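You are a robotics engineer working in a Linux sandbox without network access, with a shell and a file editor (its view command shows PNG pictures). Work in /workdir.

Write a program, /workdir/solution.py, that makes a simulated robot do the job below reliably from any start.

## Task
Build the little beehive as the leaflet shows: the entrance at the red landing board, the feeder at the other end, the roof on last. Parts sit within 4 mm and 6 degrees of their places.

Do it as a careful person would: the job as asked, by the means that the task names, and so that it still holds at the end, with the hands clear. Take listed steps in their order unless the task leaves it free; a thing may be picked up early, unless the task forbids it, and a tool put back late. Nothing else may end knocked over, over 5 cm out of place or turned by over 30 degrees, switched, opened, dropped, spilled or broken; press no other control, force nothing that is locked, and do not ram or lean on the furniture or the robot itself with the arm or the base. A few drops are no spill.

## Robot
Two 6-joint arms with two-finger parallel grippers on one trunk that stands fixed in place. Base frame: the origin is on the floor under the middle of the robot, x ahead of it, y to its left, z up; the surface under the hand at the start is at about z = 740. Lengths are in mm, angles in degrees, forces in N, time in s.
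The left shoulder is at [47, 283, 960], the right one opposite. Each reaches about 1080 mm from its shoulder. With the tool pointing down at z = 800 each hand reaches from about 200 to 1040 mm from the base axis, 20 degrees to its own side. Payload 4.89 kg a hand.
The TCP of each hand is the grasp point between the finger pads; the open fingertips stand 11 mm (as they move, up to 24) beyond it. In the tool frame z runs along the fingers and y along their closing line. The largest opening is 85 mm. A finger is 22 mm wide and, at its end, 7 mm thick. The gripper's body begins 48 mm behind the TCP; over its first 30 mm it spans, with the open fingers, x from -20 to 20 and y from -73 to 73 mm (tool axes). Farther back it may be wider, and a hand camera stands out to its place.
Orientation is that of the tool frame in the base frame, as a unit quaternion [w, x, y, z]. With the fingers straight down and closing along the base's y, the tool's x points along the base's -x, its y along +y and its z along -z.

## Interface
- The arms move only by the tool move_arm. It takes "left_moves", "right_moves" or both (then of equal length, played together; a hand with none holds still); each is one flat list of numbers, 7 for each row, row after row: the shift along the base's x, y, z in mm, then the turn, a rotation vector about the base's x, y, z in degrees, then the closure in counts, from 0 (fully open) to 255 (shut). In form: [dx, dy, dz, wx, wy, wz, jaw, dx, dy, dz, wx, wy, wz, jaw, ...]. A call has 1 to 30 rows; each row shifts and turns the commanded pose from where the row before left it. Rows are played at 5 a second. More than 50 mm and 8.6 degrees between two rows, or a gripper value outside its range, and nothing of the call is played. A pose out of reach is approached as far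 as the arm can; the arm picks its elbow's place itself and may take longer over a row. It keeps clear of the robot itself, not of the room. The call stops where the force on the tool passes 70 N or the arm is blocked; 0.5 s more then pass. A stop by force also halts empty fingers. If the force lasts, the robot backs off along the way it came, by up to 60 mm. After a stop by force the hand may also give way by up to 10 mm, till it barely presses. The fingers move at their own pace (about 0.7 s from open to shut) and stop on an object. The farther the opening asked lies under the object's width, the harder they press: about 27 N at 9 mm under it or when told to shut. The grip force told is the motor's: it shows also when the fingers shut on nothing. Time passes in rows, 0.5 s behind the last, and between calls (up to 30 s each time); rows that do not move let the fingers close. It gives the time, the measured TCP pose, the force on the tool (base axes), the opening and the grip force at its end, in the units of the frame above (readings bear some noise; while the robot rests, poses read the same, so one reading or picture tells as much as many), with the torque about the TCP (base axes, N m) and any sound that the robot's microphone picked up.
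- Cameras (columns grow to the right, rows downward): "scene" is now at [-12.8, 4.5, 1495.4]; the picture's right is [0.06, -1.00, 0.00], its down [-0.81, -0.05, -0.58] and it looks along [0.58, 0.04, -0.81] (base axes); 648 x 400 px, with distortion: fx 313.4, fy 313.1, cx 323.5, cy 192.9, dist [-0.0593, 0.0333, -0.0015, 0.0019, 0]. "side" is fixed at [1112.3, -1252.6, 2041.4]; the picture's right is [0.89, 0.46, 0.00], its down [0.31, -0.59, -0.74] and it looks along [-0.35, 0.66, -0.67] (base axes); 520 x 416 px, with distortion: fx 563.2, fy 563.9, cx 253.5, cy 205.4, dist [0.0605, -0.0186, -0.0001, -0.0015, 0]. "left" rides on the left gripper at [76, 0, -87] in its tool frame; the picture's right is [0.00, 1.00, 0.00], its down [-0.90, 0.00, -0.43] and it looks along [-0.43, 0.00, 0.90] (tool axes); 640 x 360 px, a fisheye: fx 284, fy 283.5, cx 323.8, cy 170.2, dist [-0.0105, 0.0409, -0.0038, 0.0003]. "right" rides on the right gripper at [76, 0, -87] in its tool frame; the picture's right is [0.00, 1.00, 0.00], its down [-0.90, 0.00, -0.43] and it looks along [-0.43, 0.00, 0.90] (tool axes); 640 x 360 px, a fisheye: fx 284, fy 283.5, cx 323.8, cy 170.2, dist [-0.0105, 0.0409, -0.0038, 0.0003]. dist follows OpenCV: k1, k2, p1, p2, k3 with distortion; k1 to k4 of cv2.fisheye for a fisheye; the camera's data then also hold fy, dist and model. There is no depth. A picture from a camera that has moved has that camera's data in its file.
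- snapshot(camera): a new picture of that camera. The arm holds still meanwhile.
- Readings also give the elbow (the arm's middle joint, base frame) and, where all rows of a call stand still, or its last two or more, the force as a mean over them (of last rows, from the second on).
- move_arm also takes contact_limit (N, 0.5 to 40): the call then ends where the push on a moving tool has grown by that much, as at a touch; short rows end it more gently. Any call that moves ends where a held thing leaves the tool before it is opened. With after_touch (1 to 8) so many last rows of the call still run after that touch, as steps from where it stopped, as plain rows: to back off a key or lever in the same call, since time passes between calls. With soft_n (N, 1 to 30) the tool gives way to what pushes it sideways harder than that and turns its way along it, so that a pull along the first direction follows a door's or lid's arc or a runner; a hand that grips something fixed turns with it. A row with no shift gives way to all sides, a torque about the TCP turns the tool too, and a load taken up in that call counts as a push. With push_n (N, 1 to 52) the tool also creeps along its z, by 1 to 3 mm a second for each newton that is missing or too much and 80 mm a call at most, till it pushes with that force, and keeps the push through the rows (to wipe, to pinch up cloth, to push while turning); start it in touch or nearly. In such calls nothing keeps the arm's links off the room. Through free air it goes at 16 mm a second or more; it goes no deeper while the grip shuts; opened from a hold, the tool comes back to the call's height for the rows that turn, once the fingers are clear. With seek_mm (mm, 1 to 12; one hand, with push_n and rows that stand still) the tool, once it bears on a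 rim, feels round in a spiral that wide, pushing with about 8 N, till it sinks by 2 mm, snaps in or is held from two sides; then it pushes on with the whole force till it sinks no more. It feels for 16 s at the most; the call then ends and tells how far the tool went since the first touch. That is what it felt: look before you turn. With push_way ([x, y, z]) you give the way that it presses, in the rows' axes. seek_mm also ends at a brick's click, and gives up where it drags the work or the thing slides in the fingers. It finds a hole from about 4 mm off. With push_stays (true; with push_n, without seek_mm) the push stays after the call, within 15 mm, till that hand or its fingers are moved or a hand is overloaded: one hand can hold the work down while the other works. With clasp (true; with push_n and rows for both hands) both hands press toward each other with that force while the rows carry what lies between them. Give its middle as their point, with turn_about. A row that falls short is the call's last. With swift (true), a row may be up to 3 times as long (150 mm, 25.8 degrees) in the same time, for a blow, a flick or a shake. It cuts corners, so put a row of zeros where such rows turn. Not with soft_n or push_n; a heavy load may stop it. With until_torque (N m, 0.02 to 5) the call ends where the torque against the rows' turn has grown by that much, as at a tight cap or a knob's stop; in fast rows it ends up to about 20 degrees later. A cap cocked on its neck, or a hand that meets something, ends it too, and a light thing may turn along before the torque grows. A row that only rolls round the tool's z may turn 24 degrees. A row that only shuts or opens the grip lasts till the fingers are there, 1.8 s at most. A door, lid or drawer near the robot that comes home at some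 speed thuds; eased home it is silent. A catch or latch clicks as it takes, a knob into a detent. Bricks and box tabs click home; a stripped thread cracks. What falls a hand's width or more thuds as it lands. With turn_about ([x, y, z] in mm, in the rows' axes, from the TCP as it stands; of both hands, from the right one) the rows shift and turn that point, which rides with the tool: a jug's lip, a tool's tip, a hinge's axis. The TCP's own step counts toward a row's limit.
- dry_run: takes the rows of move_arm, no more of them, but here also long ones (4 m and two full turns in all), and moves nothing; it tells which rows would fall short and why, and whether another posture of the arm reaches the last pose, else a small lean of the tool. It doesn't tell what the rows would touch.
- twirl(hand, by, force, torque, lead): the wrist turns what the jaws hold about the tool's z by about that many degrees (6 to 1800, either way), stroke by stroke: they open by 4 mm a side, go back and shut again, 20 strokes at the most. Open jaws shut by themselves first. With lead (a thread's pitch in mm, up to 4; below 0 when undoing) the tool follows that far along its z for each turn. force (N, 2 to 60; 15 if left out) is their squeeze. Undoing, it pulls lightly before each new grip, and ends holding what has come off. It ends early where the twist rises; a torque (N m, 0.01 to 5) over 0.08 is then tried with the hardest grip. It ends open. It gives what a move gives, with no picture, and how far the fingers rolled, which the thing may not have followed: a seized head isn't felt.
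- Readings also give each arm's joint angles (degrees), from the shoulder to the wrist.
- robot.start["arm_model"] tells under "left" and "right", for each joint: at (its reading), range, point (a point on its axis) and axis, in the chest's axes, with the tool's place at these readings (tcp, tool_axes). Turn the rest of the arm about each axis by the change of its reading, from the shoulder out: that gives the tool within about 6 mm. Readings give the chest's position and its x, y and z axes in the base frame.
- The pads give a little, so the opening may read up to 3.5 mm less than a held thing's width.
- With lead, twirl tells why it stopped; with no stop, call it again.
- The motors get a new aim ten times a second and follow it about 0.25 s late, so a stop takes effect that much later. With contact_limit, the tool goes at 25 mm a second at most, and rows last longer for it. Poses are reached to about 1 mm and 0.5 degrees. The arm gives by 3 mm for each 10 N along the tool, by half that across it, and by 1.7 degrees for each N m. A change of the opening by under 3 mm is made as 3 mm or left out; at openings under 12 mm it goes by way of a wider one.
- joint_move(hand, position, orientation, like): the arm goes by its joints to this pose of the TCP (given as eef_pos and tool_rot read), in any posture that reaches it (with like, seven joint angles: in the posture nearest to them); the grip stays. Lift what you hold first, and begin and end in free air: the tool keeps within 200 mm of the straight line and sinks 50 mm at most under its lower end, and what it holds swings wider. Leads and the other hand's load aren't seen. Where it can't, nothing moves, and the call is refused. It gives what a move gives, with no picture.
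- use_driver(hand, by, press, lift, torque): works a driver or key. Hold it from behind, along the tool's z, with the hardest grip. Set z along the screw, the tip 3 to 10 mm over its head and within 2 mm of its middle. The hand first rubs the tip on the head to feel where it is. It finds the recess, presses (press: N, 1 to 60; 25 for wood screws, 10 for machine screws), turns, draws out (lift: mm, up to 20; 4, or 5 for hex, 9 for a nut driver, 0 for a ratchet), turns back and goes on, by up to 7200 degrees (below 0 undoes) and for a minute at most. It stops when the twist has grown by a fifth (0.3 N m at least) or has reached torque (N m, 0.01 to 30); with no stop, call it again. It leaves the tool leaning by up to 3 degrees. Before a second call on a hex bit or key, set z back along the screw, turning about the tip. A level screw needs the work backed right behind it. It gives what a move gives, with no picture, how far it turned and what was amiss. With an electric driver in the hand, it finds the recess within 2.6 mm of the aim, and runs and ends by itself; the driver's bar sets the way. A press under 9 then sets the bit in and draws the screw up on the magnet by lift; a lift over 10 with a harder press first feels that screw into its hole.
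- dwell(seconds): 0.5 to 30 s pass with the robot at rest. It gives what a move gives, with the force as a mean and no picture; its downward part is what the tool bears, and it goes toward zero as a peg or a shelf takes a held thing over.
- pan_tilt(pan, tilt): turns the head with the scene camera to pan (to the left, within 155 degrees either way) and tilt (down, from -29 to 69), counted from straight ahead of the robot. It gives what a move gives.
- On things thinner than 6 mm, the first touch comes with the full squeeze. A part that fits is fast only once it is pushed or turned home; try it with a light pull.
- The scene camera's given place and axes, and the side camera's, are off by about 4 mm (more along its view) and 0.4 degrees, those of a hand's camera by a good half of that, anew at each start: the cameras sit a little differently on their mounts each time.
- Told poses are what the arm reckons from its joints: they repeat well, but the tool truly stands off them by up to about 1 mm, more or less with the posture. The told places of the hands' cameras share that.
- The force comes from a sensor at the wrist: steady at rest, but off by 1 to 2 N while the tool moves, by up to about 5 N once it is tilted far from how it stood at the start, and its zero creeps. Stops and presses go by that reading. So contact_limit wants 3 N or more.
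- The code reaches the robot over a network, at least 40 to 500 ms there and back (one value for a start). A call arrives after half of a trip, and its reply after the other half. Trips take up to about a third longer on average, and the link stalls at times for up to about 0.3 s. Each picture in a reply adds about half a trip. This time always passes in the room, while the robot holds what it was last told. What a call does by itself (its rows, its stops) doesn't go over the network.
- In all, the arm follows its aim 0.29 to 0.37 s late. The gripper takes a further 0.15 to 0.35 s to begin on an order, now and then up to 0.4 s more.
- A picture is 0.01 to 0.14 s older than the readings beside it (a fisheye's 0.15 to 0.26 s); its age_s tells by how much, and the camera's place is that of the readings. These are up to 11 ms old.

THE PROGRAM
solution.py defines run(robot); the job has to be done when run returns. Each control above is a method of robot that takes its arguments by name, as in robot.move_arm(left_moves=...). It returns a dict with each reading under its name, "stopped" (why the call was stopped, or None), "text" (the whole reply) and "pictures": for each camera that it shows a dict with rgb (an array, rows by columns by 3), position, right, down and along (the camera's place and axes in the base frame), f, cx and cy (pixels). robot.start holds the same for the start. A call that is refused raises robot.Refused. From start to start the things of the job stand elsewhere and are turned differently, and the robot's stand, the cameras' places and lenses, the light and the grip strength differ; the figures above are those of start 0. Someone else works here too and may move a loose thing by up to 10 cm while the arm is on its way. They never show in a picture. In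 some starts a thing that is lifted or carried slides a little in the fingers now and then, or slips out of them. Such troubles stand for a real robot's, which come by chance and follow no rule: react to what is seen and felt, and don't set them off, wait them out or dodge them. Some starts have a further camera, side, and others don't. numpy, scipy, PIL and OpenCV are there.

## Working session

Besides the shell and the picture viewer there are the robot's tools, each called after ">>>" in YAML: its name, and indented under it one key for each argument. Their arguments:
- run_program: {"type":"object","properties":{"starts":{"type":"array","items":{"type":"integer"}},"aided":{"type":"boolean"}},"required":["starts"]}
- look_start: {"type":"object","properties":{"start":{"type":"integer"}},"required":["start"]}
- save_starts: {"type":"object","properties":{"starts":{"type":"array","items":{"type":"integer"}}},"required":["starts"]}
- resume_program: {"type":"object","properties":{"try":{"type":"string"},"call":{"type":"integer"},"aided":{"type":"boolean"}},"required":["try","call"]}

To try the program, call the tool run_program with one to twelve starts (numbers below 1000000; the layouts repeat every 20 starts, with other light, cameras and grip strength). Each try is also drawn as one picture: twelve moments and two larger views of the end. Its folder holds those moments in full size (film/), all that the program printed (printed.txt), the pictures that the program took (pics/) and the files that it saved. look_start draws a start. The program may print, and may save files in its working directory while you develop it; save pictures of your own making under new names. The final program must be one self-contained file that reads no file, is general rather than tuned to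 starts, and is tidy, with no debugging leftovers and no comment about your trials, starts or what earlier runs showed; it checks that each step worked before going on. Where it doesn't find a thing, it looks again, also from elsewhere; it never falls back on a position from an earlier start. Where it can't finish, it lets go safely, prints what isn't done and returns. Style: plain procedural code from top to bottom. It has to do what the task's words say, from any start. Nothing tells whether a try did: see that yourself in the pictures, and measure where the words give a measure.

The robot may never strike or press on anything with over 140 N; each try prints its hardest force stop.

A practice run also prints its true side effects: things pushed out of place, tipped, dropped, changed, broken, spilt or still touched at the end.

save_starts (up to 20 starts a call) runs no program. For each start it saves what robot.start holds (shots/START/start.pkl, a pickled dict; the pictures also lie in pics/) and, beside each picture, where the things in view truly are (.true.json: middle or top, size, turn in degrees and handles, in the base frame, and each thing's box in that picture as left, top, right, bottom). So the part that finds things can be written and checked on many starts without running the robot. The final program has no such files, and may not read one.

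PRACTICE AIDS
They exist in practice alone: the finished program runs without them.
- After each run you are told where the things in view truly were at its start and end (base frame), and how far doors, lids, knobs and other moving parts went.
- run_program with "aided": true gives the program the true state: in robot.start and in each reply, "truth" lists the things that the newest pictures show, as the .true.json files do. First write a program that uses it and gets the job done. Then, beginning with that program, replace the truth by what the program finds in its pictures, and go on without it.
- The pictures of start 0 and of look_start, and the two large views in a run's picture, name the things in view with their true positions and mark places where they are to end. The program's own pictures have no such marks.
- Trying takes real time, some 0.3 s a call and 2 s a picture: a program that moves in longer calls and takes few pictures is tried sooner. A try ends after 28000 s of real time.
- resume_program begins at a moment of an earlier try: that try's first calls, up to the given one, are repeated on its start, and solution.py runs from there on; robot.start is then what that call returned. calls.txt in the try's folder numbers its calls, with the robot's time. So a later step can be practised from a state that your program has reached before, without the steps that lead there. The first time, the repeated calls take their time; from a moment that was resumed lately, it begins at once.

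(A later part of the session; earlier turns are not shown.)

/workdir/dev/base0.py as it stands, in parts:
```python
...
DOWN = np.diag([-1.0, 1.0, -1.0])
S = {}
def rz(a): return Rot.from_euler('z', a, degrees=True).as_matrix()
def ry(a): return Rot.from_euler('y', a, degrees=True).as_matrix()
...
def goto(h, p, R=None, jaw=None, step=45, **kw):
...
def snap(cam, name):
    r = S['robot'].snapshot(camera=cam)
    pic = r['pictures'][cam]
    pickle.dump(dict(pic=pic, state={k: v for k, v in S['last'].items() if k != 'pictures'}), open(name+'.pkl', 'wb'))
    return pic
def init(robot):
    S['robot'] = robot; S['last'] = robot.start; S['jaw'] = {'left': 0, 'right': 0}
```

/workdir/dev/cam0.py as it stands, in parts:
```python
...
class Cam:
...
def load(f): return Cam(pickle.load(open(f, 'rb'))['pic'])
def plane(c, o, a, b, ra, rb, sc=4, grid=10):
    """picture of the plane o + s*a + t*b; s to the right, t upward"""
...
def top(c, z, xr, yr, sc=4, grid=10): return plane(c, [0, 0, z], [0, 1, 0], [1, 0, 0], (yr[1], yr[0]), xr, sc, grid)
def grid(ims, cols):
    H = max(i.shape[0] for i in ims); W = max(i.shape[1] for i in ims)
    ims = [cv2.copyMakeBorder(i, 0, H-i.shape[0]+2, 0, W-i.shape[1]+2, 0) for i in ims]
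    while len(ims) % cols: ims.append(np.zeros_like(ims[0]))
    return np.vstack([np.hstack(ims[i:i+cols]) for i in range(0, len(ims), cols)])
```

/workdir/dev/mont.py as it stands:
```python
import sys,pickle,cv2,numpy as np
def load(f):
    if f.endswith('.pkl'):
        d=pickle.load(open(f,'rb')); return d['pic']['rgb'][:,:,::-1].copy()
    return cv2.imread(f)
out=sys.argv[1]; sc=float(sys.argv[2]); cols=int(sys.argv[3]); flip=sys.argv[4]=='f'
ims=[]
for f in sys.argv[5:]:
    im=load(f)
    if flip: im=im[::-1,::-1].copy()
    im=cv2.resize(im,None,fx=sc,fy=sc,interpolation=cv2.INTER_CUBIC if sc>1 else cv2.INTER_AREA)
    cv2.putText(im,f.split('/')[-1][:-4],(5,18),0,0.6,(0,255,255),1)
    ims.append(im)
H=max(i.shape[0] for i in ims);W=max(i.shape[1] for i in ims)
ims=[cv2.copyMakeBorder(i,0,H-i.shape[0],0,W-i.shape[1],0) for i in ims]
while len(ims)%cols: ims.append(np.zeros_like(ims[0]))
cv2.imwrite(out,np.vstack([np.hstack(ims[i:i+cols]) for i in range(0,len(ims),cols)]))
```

>>> run_program:
  starts: [0]
  aided: true

```text
start 0: the program ran to its end; ended at 99 s after 70 calls; force stops 0; side effects: none; picture: runs/003_start0/film.png
truly, at the start (base frame, mm): grooved post middle [370.0, 130.0, 810.0], turned -90.0 degrees; grooved post middle [370.0, 72.0, 810.0], turned -90.0 degrees; grooved post middle [370.0, 14.0, 810.0], turned -90.0 degrees; grooved post middle [370.0, -44.0, 810.0], turned -90.0 degrees; notched side wall middle [652.0, 318.0, 803.0], turned -90.0 degrees; notched side wall middle [610.0, 318.0, 803.0], turned -90.0 degrees; plain end wall middle [568.0, 388.0, 803.0], turned -90.0 degrees; entrance wall middle [563.0, 248.0, 803.0], turned -90.0 degrees; entrance slide middle [662.0, 104.0, 747.0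], turned -134.0 degrees; syrup feeder middle [602.0, -225.0, 799.0], turned -90.0 degrees; comb frame middle [602.0, -261.0, 800.0], turned -90.0 degrees; comb frame middle [602.0, -297.0, 800.0], turned -90.0 degrees; comb frame middle [602.0, -333.0, 800.0], turned -90.0 degrees; comb frame middle [602.0, -369.0, 800.0], turned -90.0 degrees; comb frame middle [602.0, -405.0, 800.0], turned -90.0 degrees; crown board middle [406.0, -357.0, 752.0], turned -89.0 degrees
truly, at the end (base frame, mm): grooved post middle [370.0, 130.0, 810.0], turned -90.0 degrees; grooved post middle [370.0, 72.0, 810.0], turned -90.0 degrees; grooved post middle [370.0, 14.0, 810.0], turned -90.0 degrees; grooved post middle [370.0, -44.0, 810.0], turned -90.0 degrees; notched side wall middle [652.0, 318.0, 803.0], turned -90.0 degrees; notched side wall middle [610.0, 318.0, 803.0], turned -90.0 degrees; plain end wall middle [568.0, 388.0, 803.0], turned -90.0 degrees; entrance wall middle [563.0, 248.0, 803.0], turned -90.0 degrees; entrance slide middle [662.0, 104.0, 747.0], turned -134.0 degrees; syrup feeder middle [602.0, -225.0, 799.0], turned -90.0 degrees; comb frame middle [602.0, -261.0, 800.0], turned -90.0 degrees; comb frame middle [602.0, -297.0, 800.0], turned -90.0 degrees; comb frame middle [602.0, -333.0, 800.0], turned -90.0 degrees; comb frame middle [602.0, -369.0, 800.0], turned -90.0 degrees; comb frame middle [602.0, -405.0, 800.0], turned -90.0 degrees; crown board middle [406.0, -357.0, 752.0], turned -89.0 degrees
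floor0 [406. -10. 901.] [406.5, -10.4, 901.2] [37.1, 15.7, 0.0, 109.5, 125.2, 90.0, 37.0]
floor1 [ 525. -129.  901.] [524.8, -129.2, 901.5] [39.0, 36.0, 0.0, 78.1, 114.0, 90.0, 129.4]
floor2 [406. -10. 901.] [406.4, -10.1, 901.1] [37.1, 15.8, 0.0, 109.4, 125.1, 89.9, 37.1]
floor3 [525. 109. 901.] [525.1, 108.4, 901.5] [19.8, 16.6, 0.0, 108.1, 124.7, 89.7, -70.4]
floor4 [628.  49. 901.] [627.5, 49.0, 901.4] [21.8, 30.7, 0.0, 87.0, 117.9, 90.1, -128.1]
floor5 [ 396. -125.  825.] [396.0, -124.4, 825.6] [46.2, 32.1, 0.0, 98.0, 130.0, 89.9, 46.2]
post0 [346.  43. 881.] [346.4, 43.0, 880.8] [36.2, 7.9, 0.0, 123.2, 131.1, 89.7, 36.1]
post1 [370.  67. 881.] [370.0, 66.8, 881.1] [32.1, 7.3, 0.0, 124.1, 131.9, 89.9, -58.1]
slide0 [641. 104. 777.] [640.9, 104.1, 776.7] [16.8, 38.7, 0.0, 95.4, 134.1, 90.0, 16.8]
slide1 [614. 150. 830.] [614.4, 150.6, 830.1] [13.3, 29.2, 0.0, 102.2, 131.4, 89.9, -30.7]
ent0 [514. 248. 805.] [513.9, 248.1, 803.9] [7.5, 37.9, 0.0, 146.4, 229.1, 95.5, 5.6]
ent1 [518. 248. 832.] [517.9, 247.7, 831.9] [4.7, 15.5, 0.0, 123.5, 138.9, 90.0, 4.7]
hold0 [297. -86. 848.] [296.9, -86.6, 847.7] [35.5, 3.7, 0.0, 134.9, 138.7, 90.0, 35.5]
hold1 [ 370. -185.  818.] [370.3, -184.2, 818.1] [3.5, 3.4, 0.0, 146.9, 151.4, 70.1, -86.5]
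cork0 [ 335. -200.  792.] [335.2, -200.1, 791.4] [-7.5, 5.8, 0.0, 156.8, 158.4, 60.3, -98.3]
crown0 [ 339. -357.  830.] [339.2, -356.6, 830.2] [-15.1, -13.3, 0.0, 153.6, 140.3, 90.0, -15.2]
crown1 [ 406. -450.  861.] [406.2, -450.4, 861.4] [-27.7, -7.5, 0.0, 142.7, 135.2, 90.0, -117.8]
rack0 [ 548. -280.  905.] [547.9, -280.1, 905.2] [0.5, 9.7, 0.0, 116.5, 126.5, 89.6, 0.4]
rack1 [ 602. -226.  905.] [602.1, -226.3, 905.4] [6.2, 18.3, 0.0, 105.0, 123.0, 90.0, 96.4]
```

```bash
cd /workdir; R=runs/003_start0; python3 dev/mont.py v/a.png 1.25 2 f $R/{ent0,ent1,slide0,slide1,cork0,hold1}.pkl; python3 - <<'EOF'
import sys; sys.path.insert(0,'dev')
from cam0 import *
R='runs/003_start0/'
ims=[top(load(R+f'floor{i}.pkl'),760,(430,630),(-170,150),2.5) for i in (0,1,3,4)]
cv2.imwrite('v/b.png',grid(ims,2))
EOF
```

```text
(no output)
```

View /workdir/v/a.png

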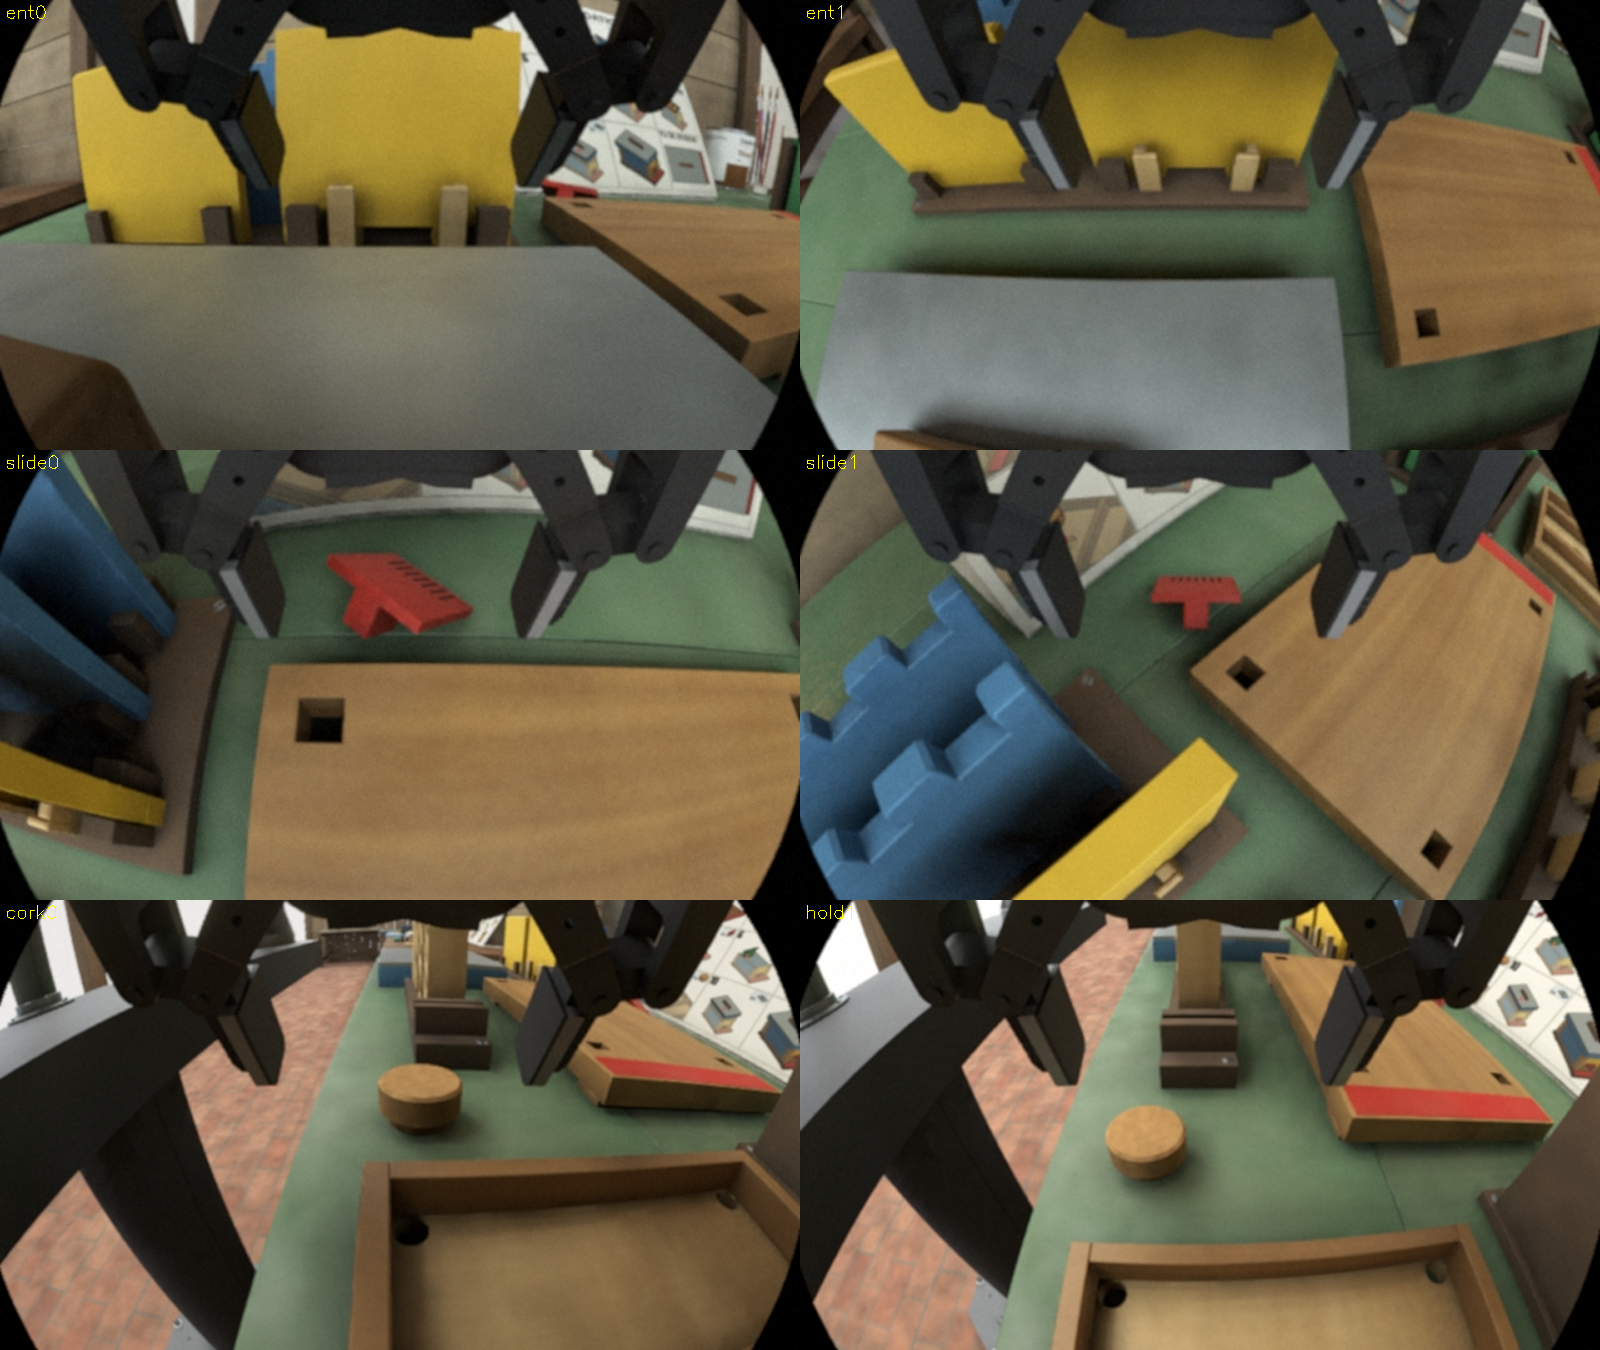

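View /workdir/v/b.png

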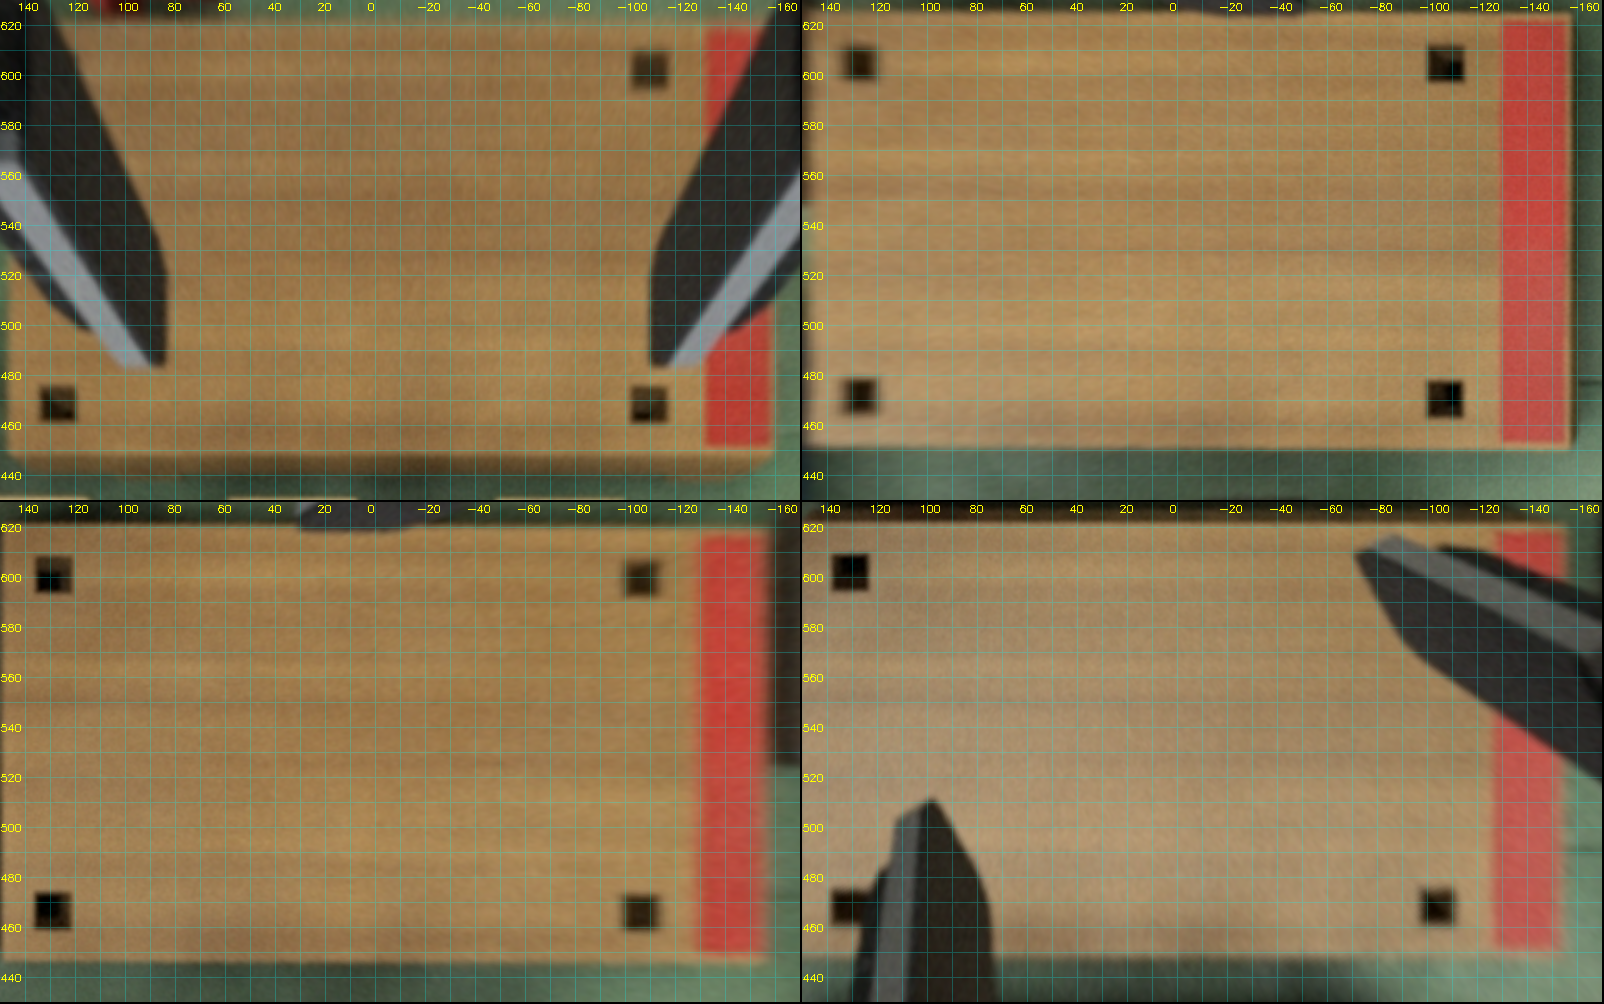

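```bash
cd /workdir; python3 - <<'EOF'
import cv2,numpy as np
for s in range(20):
    o=[]
    for c in('left','right'):
        im=cv2.imread(f'shots/{s}/pics/000_{c}.png',0).astype(np.float32)
        g1=cv2.GaussianBlur(im,(0,0),.7); g2=cv2.GaussianBlur(im,(0,0),2.)
        m=lambda g:np.hypot(cv2.Sobel(g,cv2.CV_32F,1,0),cv2.Sobel(g,cv2.CV_32F,0,1))
        a,b=m(g1),m(g2); k=b>np.percentile(b,98)
        o.append((round(float(np.percentile(a[k]/b[k],80)),2),round(float(np.median(abs(im-cv2.medianBlur(im,3))[50:300,100:500])),1),int(im.mean())))
    import json
    j=json.load(open(f'shots/{s}/pics/000_left.json'))
    print(s,o,j['f'],j['fy'],j['cx'],j['cy'],j['dist'])
EOF
cat dev/base0.py > solution.py; cat >> solution.py <<'EOF'
def rest(t=0.5):
    S['last'] = S['robot'].dwell(seconds=t); return S['last']
def aim(h, target, dist, yaw, tilt, name, jaw=0, pitch=0):
    R = rz(yaw) @ ry(-tilt) @ DOWN
    al = R @ Rot.from_euler('y', -pitch, degrees=True).apply([-0.43, 0, 0.903])
    p = np.array(target) - al*dist - R @ np.array([76, 0, -87])
    goto(h, p, R, jaw); r = rest()
    print(name, p.round(), r[h+'_eef_pos'], r[h+'_joint angles'])
    snap(h, name)
def grip(h, j):
    S['jaw'][h] = j
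    S['last'] = S['robot'].move_arm(**{h+'_moves': [0, 0, 0, 0, 0, 0, j]})
    r = rest()
    print('jaw', j, r[h+'_grip_width'], r[h+'_grip_force'], r[h+'_wrist_force'])
def show(h, p, yaw, op, name, below, dist=170, over=1000):
    o = 'right' if h == 'left' else 'left'; s = 1 if h == 'left' else -1
    R = rz(yaw) @ DOWN
    goto(h, [p[0], p[1], over], R, op); goto(h, [p[0], p[1], p[2]+40]); rest(); goto(h, p, step=10); rest()
    grip(h, 255); snap(h, name+'_g')
    goto(h, [p[0], p[1], p[2]+30], step=8); goto(h, [p[0], p[1], 1020], step=25); r = rest(); print(name, r[h+'_wrist_force'], r[h+'_grip_width']); snap(h, name+'_h')
    goto(h, [520, 60*s, 1120], DOWN)
    aim(o, [520, 60*s, 1120-below], dist, 90*s, 65, name+'_a', pitch=5)
    goto(h, [520, 60*s, 1120], rz(90*s) @ DOWN); rest(); snap(o, name+'_b')
    goto(h, [520, 60*s, 1160], rz(45*s) @ DOWN); rest(); snap(o, name+'_c')
    goto(o, [520, -330*s, 1080])
    goto(h, [p[0], p[1], over], R); goto(h, [p[0], p[1], p[2]+105], step=20); rest(); r = goto(h, p, step=4, contact_limit=8); print(r['stopped'], r[h+'_eef_pos'], r[h+'_wrist_force'])
    grip(h, op); goto(h, [p[0], p[1], over])
def run(robot):
    init(robot)
    goto('right', [560, -450, 1050], DOWN)
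    for j in (0, 50, 100, 150, 200, 225, 255): 
        grip('left', j); snap('left', f'jaw{j}')
    grip('left', 0)
    print(S['robot'].snapshot(camera='left')['text'])
    show('left', [370, 130, 860], 0, 100, 'post', 90, 150)
    show('left', [568, 248, 850], -90, 170, 'ent', 70, 200)
    show('left', [610, 318, 845], -90, 170, 'side', 70, 260)
    goto('left', [560, 450, 1050], DOWN)
    goto('right', [560, -400, 1050], DOWN)
    show('right', [602, -333, 845], 0, 150, 'frame', 50, 200)
    goto('left', [560, 450, 1050], DOWN)
    show('right', [602, -225, 843], 0, 135, 'feeder', 50, 200)
EOF
```

```text
0 [(1.65, 1.0, 97), (1.69, 0.0, 98)] 284.0 283.5 323.8 170.2 [-0.0105, 0.0409, -0.0038, 0.0003]
1 [(2.08, 0.0, 119), (1.95, 0.0, 142)] 284.0 283.5 323.8 170.2 [-0.0105, 0.0409, -0.0038, 0.0003]
2 [(2.0, 0.0, 104), (2.01, 0.0, 106)] 284.0 283.5 323.8 170.2 [-0.0105, 0.0409, -0.0038, 0.0003]
3 [(2.13, 0.0, 126), (1.73, 0.0, 120)] 284.0 283.5 323.8 170.2 [-0.0105, 0.0409, -0.0038, 0.0003]
4 [(1.99, 0.0, 86), (2.16, 1.0, 90)] 284.0 283.5 323.8 170.2 [-0.0105, 0.0409, -0.0038, 0.0003]
5 [(1.78, 1.0, 99), (2.13, 0.0, 101)] 284.0 283.5 323.8 170.2 [-0.0105, 0.0409, -0.0038, 0.0003]
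6 [(1.97, 0.0, 98), (1.82, 1.0, 103)] 284.0 283.5 323.8 170.2 [-0.0105, 0.0409, -0.0038, 0.0003]
7 [(2.03, 1.0, 88), (1.88, 0.0, 92)] 284.0 283.5 323.8 170.2 [-0.0105, 0.0409, -0.0038, 0.0003]
8 [(2.14, 0.0, 103), (1.9, 1.0, 126)] 284.0 283.5 323.8 170.2 [-0.0105, 0.0409, -0.0038, 0.0003]
9 [(1.73, 1.0, 96), (1.68, 0.0, 118)] 284.0 283.5 323.8 170.2 [-0.0105, 0.0409, -0.0038, 0.0003]
10 [(1.97, 1.0, 123), (2.07, 0.0, 134)] 284.0 283.5 323.8 170.2 [-0.0105, 0.0409, -0.0038, 0.0003]
11 [(1.96, 0.0, 80), (1.85, 0.0, 89)] 284.0 283.5 323.8 170.2 [-0.0105, 0.0409, -0.0038, 0.0003]
12 [(1.93, 1.0, 99), (1.69, 1.0, 92)] 284.0 283.5 323.8 170.2 [-0.0105, 0.0409, -0.0038, 0.0003]
13 [(2.06, 0.0, 79), (1.94, 1.0, 92)] 284.0 283.5 323.8 170.2 [-0.0105, 0.0409, -0.0038, 0.0003]
14 [(1.98, 0.0, 79), (1.98, 1.0, 97)] 284.0 283.5 323.8 170.2 [-0.0105, 0.0409, -0.0038, 0.0003]
15 [(1.67, 1.0, 111), (2.1, 0.0, 112)] 284.0 283.5 323.8 170.2 [-0.0105, 0.0409, -0.0038, 0.0003]
16 [(2.02, 1.0, 106), (2.08, 1.0, 101)] 284.0 283.5 323.8 170.2 [-0.0105, 0.0409, -0.0038, 0.0003]
17 [(2.04, 1.0, 111), (1.87, 0.0, 101)] 284.0 283.5 323.8 170.2 [-0.0105, 0.0409, -0.0038, 0.0003]
18 [(2.03, 0.0, 103), (1.92, 0.0, 77)] 284.0 283.5 323.8 170.2 [-0.0105, 0.0409, -0.0038, 0.0003]
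19 [(2.03, 0.0, 91), (2.07, 1.0, 96)] 284.0 283.5 323.8 170.2 [-0.0105, 0.0409, -0.0038, 0.0003]
```

>>> run_program:
  starts: [5]
  aided: true

```text
start 5: the program ran to its end; ended at 314 s after 178 calls; force stops 0; side effects: none; picture: runs/004_start5/film.png
truly, at the start (base frame, mm): grooved post middle [370.0, 130.0, 810.0], turned -90.0 degrees; grooved post middle [370.0, 72.0, 810.0], turned -90.0 degrees; grooved post middle [370.0, 14.0, 810.0], turned -90.0 degrees; grooved post middle [370.0, -44.0, 810.0], turned -90.0 degrees; notched side wall middle [652.0, 318.0, 803.0], turned -90.0 degrees; notched side wall middle [610.0, 318.0, 803.0], turned -90.0 degrees; plain end wall middle [568.0, 388.0, 803.0], turned -90.0 degrees; entrance wall middle [563.0, 248.0, 803.0], turned -90.0 degrees; entrance slide middle [370.0, -86.0, 781.0], turned 0.0 degrees; syrup feeder middle [602.0, -225.0, 799.0], turned -90.0 degrees; comb frame middle [602.0, -261.0, 800.0], turned -90.0 degrees; comb frame middle [602.0, -297.0, 800.0], turned -90.0 degrees; comb frame middle [602.0, -333.0, 800.0], turned -90.0 degrees; comb frame middle [602.0, -369.0, 800.0], turned -90.0 degrees; comb frame middle [602.0, -405.0, 800.0], turned -90.0 degrees; crown board middle [406.0, -321.0, 752.0], turned -95.0 degrees
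truly, at the end (base frame, mm): grooved post middle [370.0, 130.0, 810.0], turned -90.0 degrees; grooved post middle [370.0, 72.0, 810.0], turned -90.0 degrees; grooved post middle [370.0, 14.0, 810.0], turned -90.0 degrees; grooved post middle [370.0, -44.0, 810.0], turned -90.0 degrees; notched side wall middle [652.0, 318.0, 803.0], turned -90.0 degrees; notched side wall middle [610.0, 318.0, 803.0], turned -90.0 degrees; plain end wall middle [568.0, 388.0, 803.0], turned -90.0 degrees; entrance wall middle [562.0, 248.0, 803.0], turned -90.0 degrees; entrance slide middle [370.0, -86.0, 781.0], turned 0.0 degrees; syrup feeder middle [600.0, -224.0, 799.0], turned -90.0 degrees; comb frame middle [604.0, -262.0, 800.0], turned -90.0 degrees; comb frame middle [603.0, -297.0, 800.0], turned -90.0 degrees; comb frame middle [600.0, -333.0, 800.0], turned -90.0 degrees; comb frame middle [603.0, -369.0, 800.0], turned -90.0 degrees; comb frame middle [602.0, -405.0, 800.0], turned -90.0 degrees; crown board middle [406.0, -321.0, 752.0], turned -95.0 degrees
jaw 0 85.3 0.1 [-0.1, 0.1, 0.0]
jaw 50 68.3 0.1 [-0.4, 0.3, 0.1]
jaw 100 52.4 0.0 [-0.2, 0.5, 0.1]
jaw 150 35.4 0.1 [-0.4, 0.4, 0.0]
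jaw 200 18.4 0.2 [-0.2, 0.3, -0.2]
jaw 225 10.5 0.2 [-0.4, 0.3, -0.1]
jaw 255 0.0 30.0 [-0.2, 0.4, -0.1]
jaw 0 85.3 0.0 [-0.3, 0.3, 0.0]
taken
jaw 255 27.9 40.3 [-0.4, 0.6, 0.1]
post [0.0, 0.4, -0.8] 27.9
post_a [ 520.   22. 1048.] [519.2, 21.3, 1048.3] [10.6, 14.2, 0.0, 116.9, 152.5, 27.0, -66.2]
None [370.5, 129.6, 860.5] [-0.3, 0.2, -0.6]
jaw 100 52.0 0.0 [-0.1, 0.1, -0.1]
jaw 255 9.9 40.7 [-0.5, 0.0, 0.5]
ent [-0.4, -0.2, -1.1] 9.9
ent_a [ 520.  -28. 1063.] [519.2, -27.8, 1063.0] [4.8, 7.9, 0.0, 118.6, 136.5, 25.5, -79.0]
None [567.6, 248.0, 850.4] [-0.6, 1.0, 3.3]
jaw 170 28.9 0.0 [-0.2, 0.1, 0.1]
jaw 255 9.9 40.5 [-0.1, 0.0, 0.4]
side [-0.2, 0.5, -1.2] 9.9
side_a [ 520.  -88. 1057.] [519.9, -87.7, 1057.7] [-2.6, 3.6, 0.0, 119.6, 117.6, 25.2, -96.2]
None [610.6, 318.3, 845.4] [-0.1, 0.4, 0.0]
jaw 170 27.9 0.0 [-0.1, 0.3, 0.0]
jaw 255 16.0 40.8 [-3.2, -0.4, 20.0]
frame [-0.5, -0.9, -1.5] 15.6
frame_a [ 520.   28. 1083.] [520.2, 28.3, 1083.0] [4.8, 6.2, 0.0, 116.8, 133.0, 25.6, -78.9]
stopped stopped in row 27 (right hand): the force on the tool changed by as much as was asked; the commanded pose now lies on the row's line, as far along as the tool got
stopped in row 27 (right hand): the force on the tool changed by as much as was asked; the commanded pose now lies on the row's line, as far along as the tool got [602.0, -333.3, 852.5] [-1.4, -1.0, 1.2]
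jaw 150 34.7 0.1 [-1.0, -0.8, 0.5]
jaw 255 24.1 40.8 [-7.7, -4.5, 40.6]
feeder [0.1, -0.7, -2.1] 24.1
feeder_a [ 520.   28. 1083.] [518.8, 27.5, 1081.5] [4.9, 6.2, 0.0, 117.0, 133.0, 25.6, -79.1]
stopped stopped in row 25 (right hand): the force on the tool changed by as much as was asked; the commanded pose now lies on the row's line, as far along as the tool got
stopped in row 25 (right hand): the force on the tool changed by as much as was asked; the commanded pose now lies on the row's line, as far along as the tool got [602.3, -224.0, 860.3] [-0.4, -0.3, -0.3]
jaw 135 40.1 0.0 [-0.1, 1.4, 0.1]
```

```bash
cd /workdir; R=runs/004_start5; python3 dev/mont.py v/a.png 1 3 f $R/{post,ent,side,frame,feeder}_{a,b,c}.pkl;  python3 dev/mont.py v/b.png 0.75 4 f $R/{post,ent,side,frame,feeder}_{g,h}.pkl $R/jaw{150,255}.pkl
```

```text
(no output)
```

View /workdir/v/a.png

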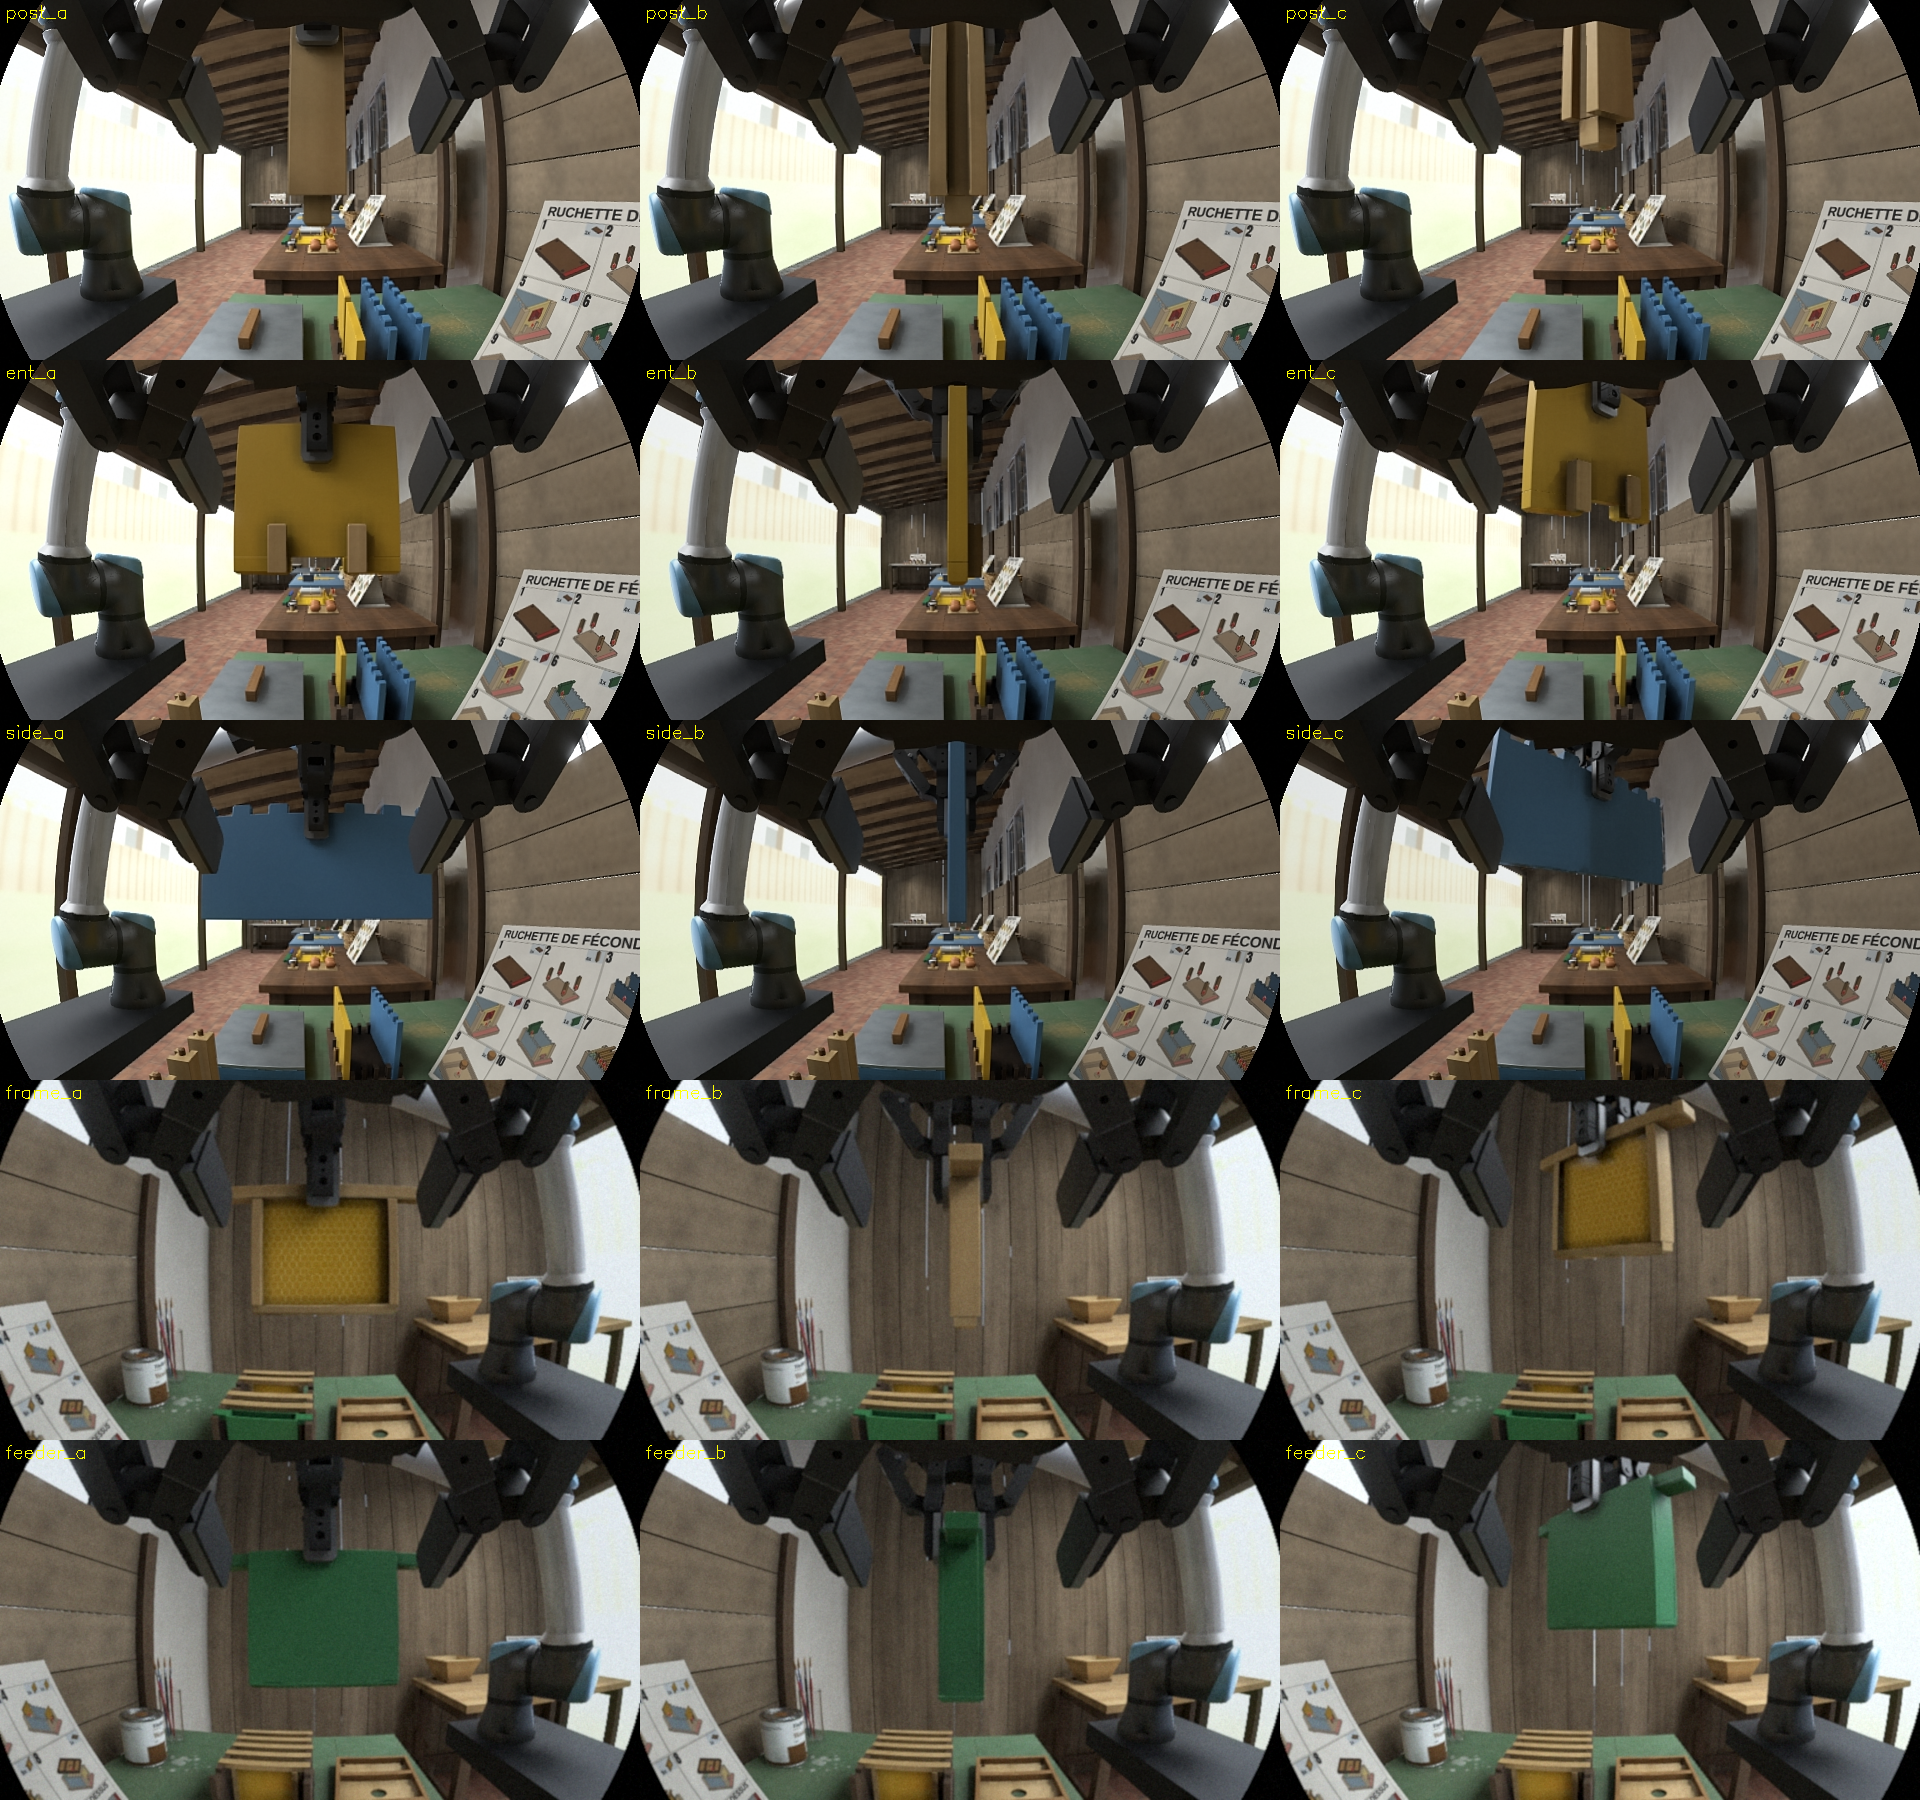

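View /workdir/v/b.png

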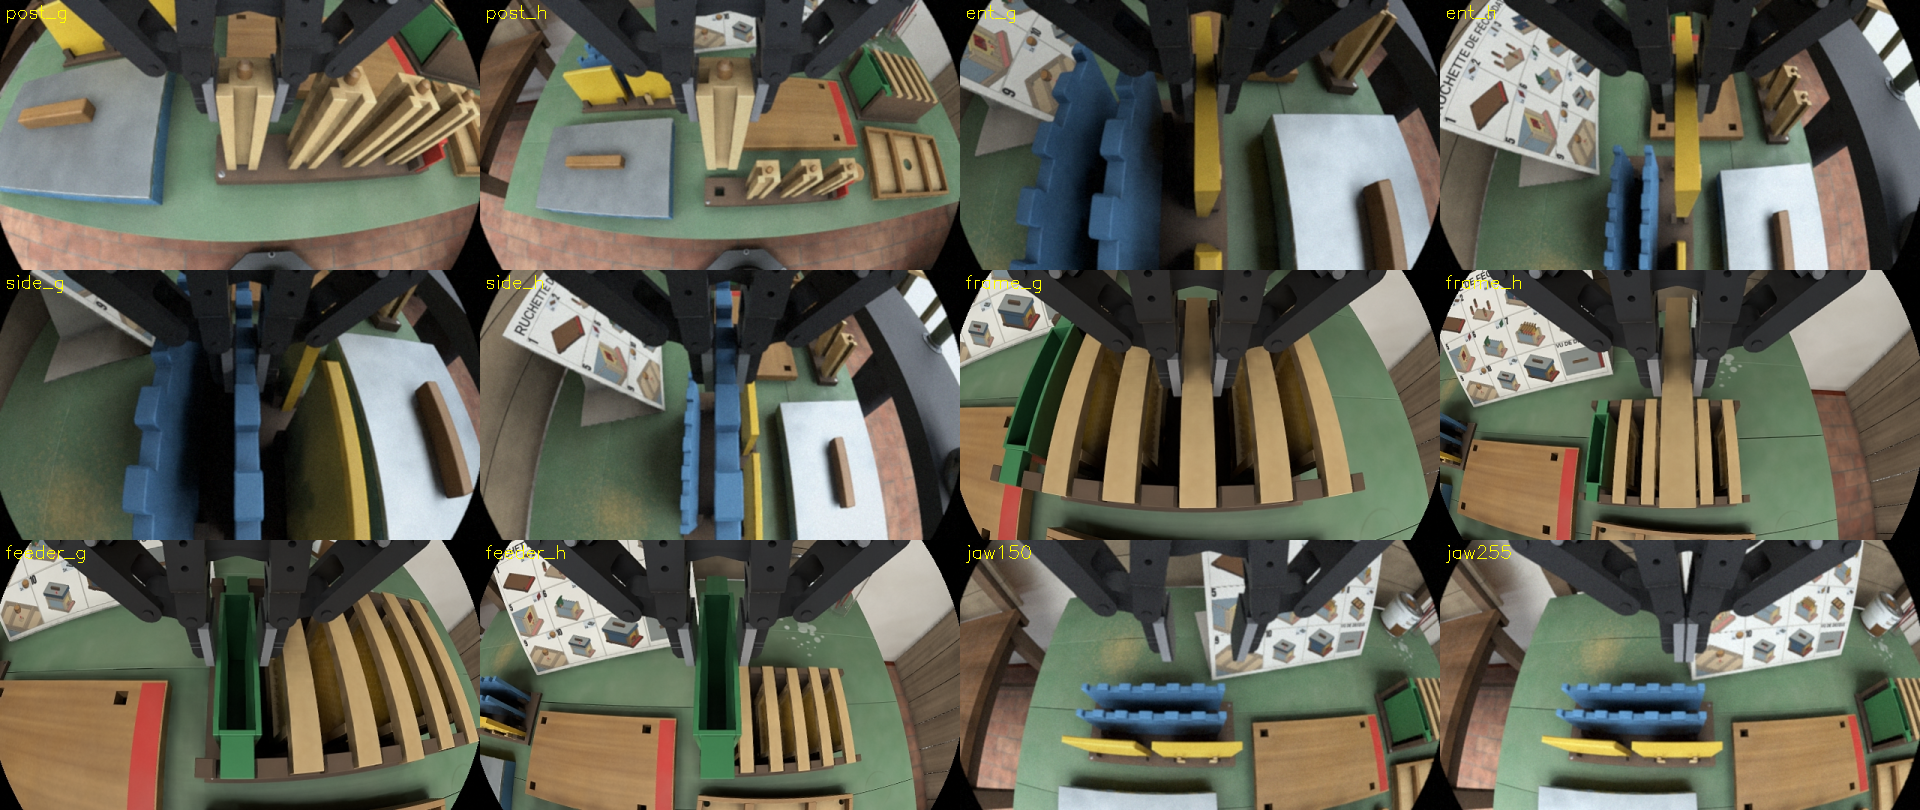

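```bash
cd /workdir; python3 - <<'EOF'
import sys; sys.path.insert(0,'dev')
from cam0 import *
R='runs/004_start5/'
def v(n,h,off,ra,rb,sc):
    d=pickle.load(open(R+n+'.pkl','rb')); p=np.array(d['state'][h+'_eef_pos']); s=1 if h=='left' else -1
    c=Cam(d['pic']); c.rgb=(255*(c.rgb/255.)**.6).astype(np.uint8)
    return plane(c,p-[0,s*off,0],[1,0,0],[0,0,1],ra,rb,sc,5)
ims=[v('post_a','left',7,(-25,25),(-130,-80),8),v('post_b','left',14,(-25,25),(-130,-80),8),v('ent_a','left',15,(-45,45),(-110,-60),8)]
ims2=[v('ent_b','left',58,(-25,25),(-110,-60),8),v('ent_b','left',11,(-60,60),(-30,60),6),v('side_b','left',11,(-70,70),(-30,80),5)]
ims3=[v('frame_a','right',8,(-80,80),(-115,10),5),v('feeder_a','right',12,(-80,80),(-115,10),5)]
def row(l):
    H=max(i.shape[0] for i in l); r=np.hstack([cv2.copyMakeBorder(i,0,H-i.shape[0]+2,0,2,0) for i in l]); return cv2.copyMakeBorder(r,0,0,0,1850-r.shape[1],0)
cv2.imwrite('v/a.png',np.vstack([row(ims),row(ims2),row(ims3)]))
EOF
```

```text
(no output)
```

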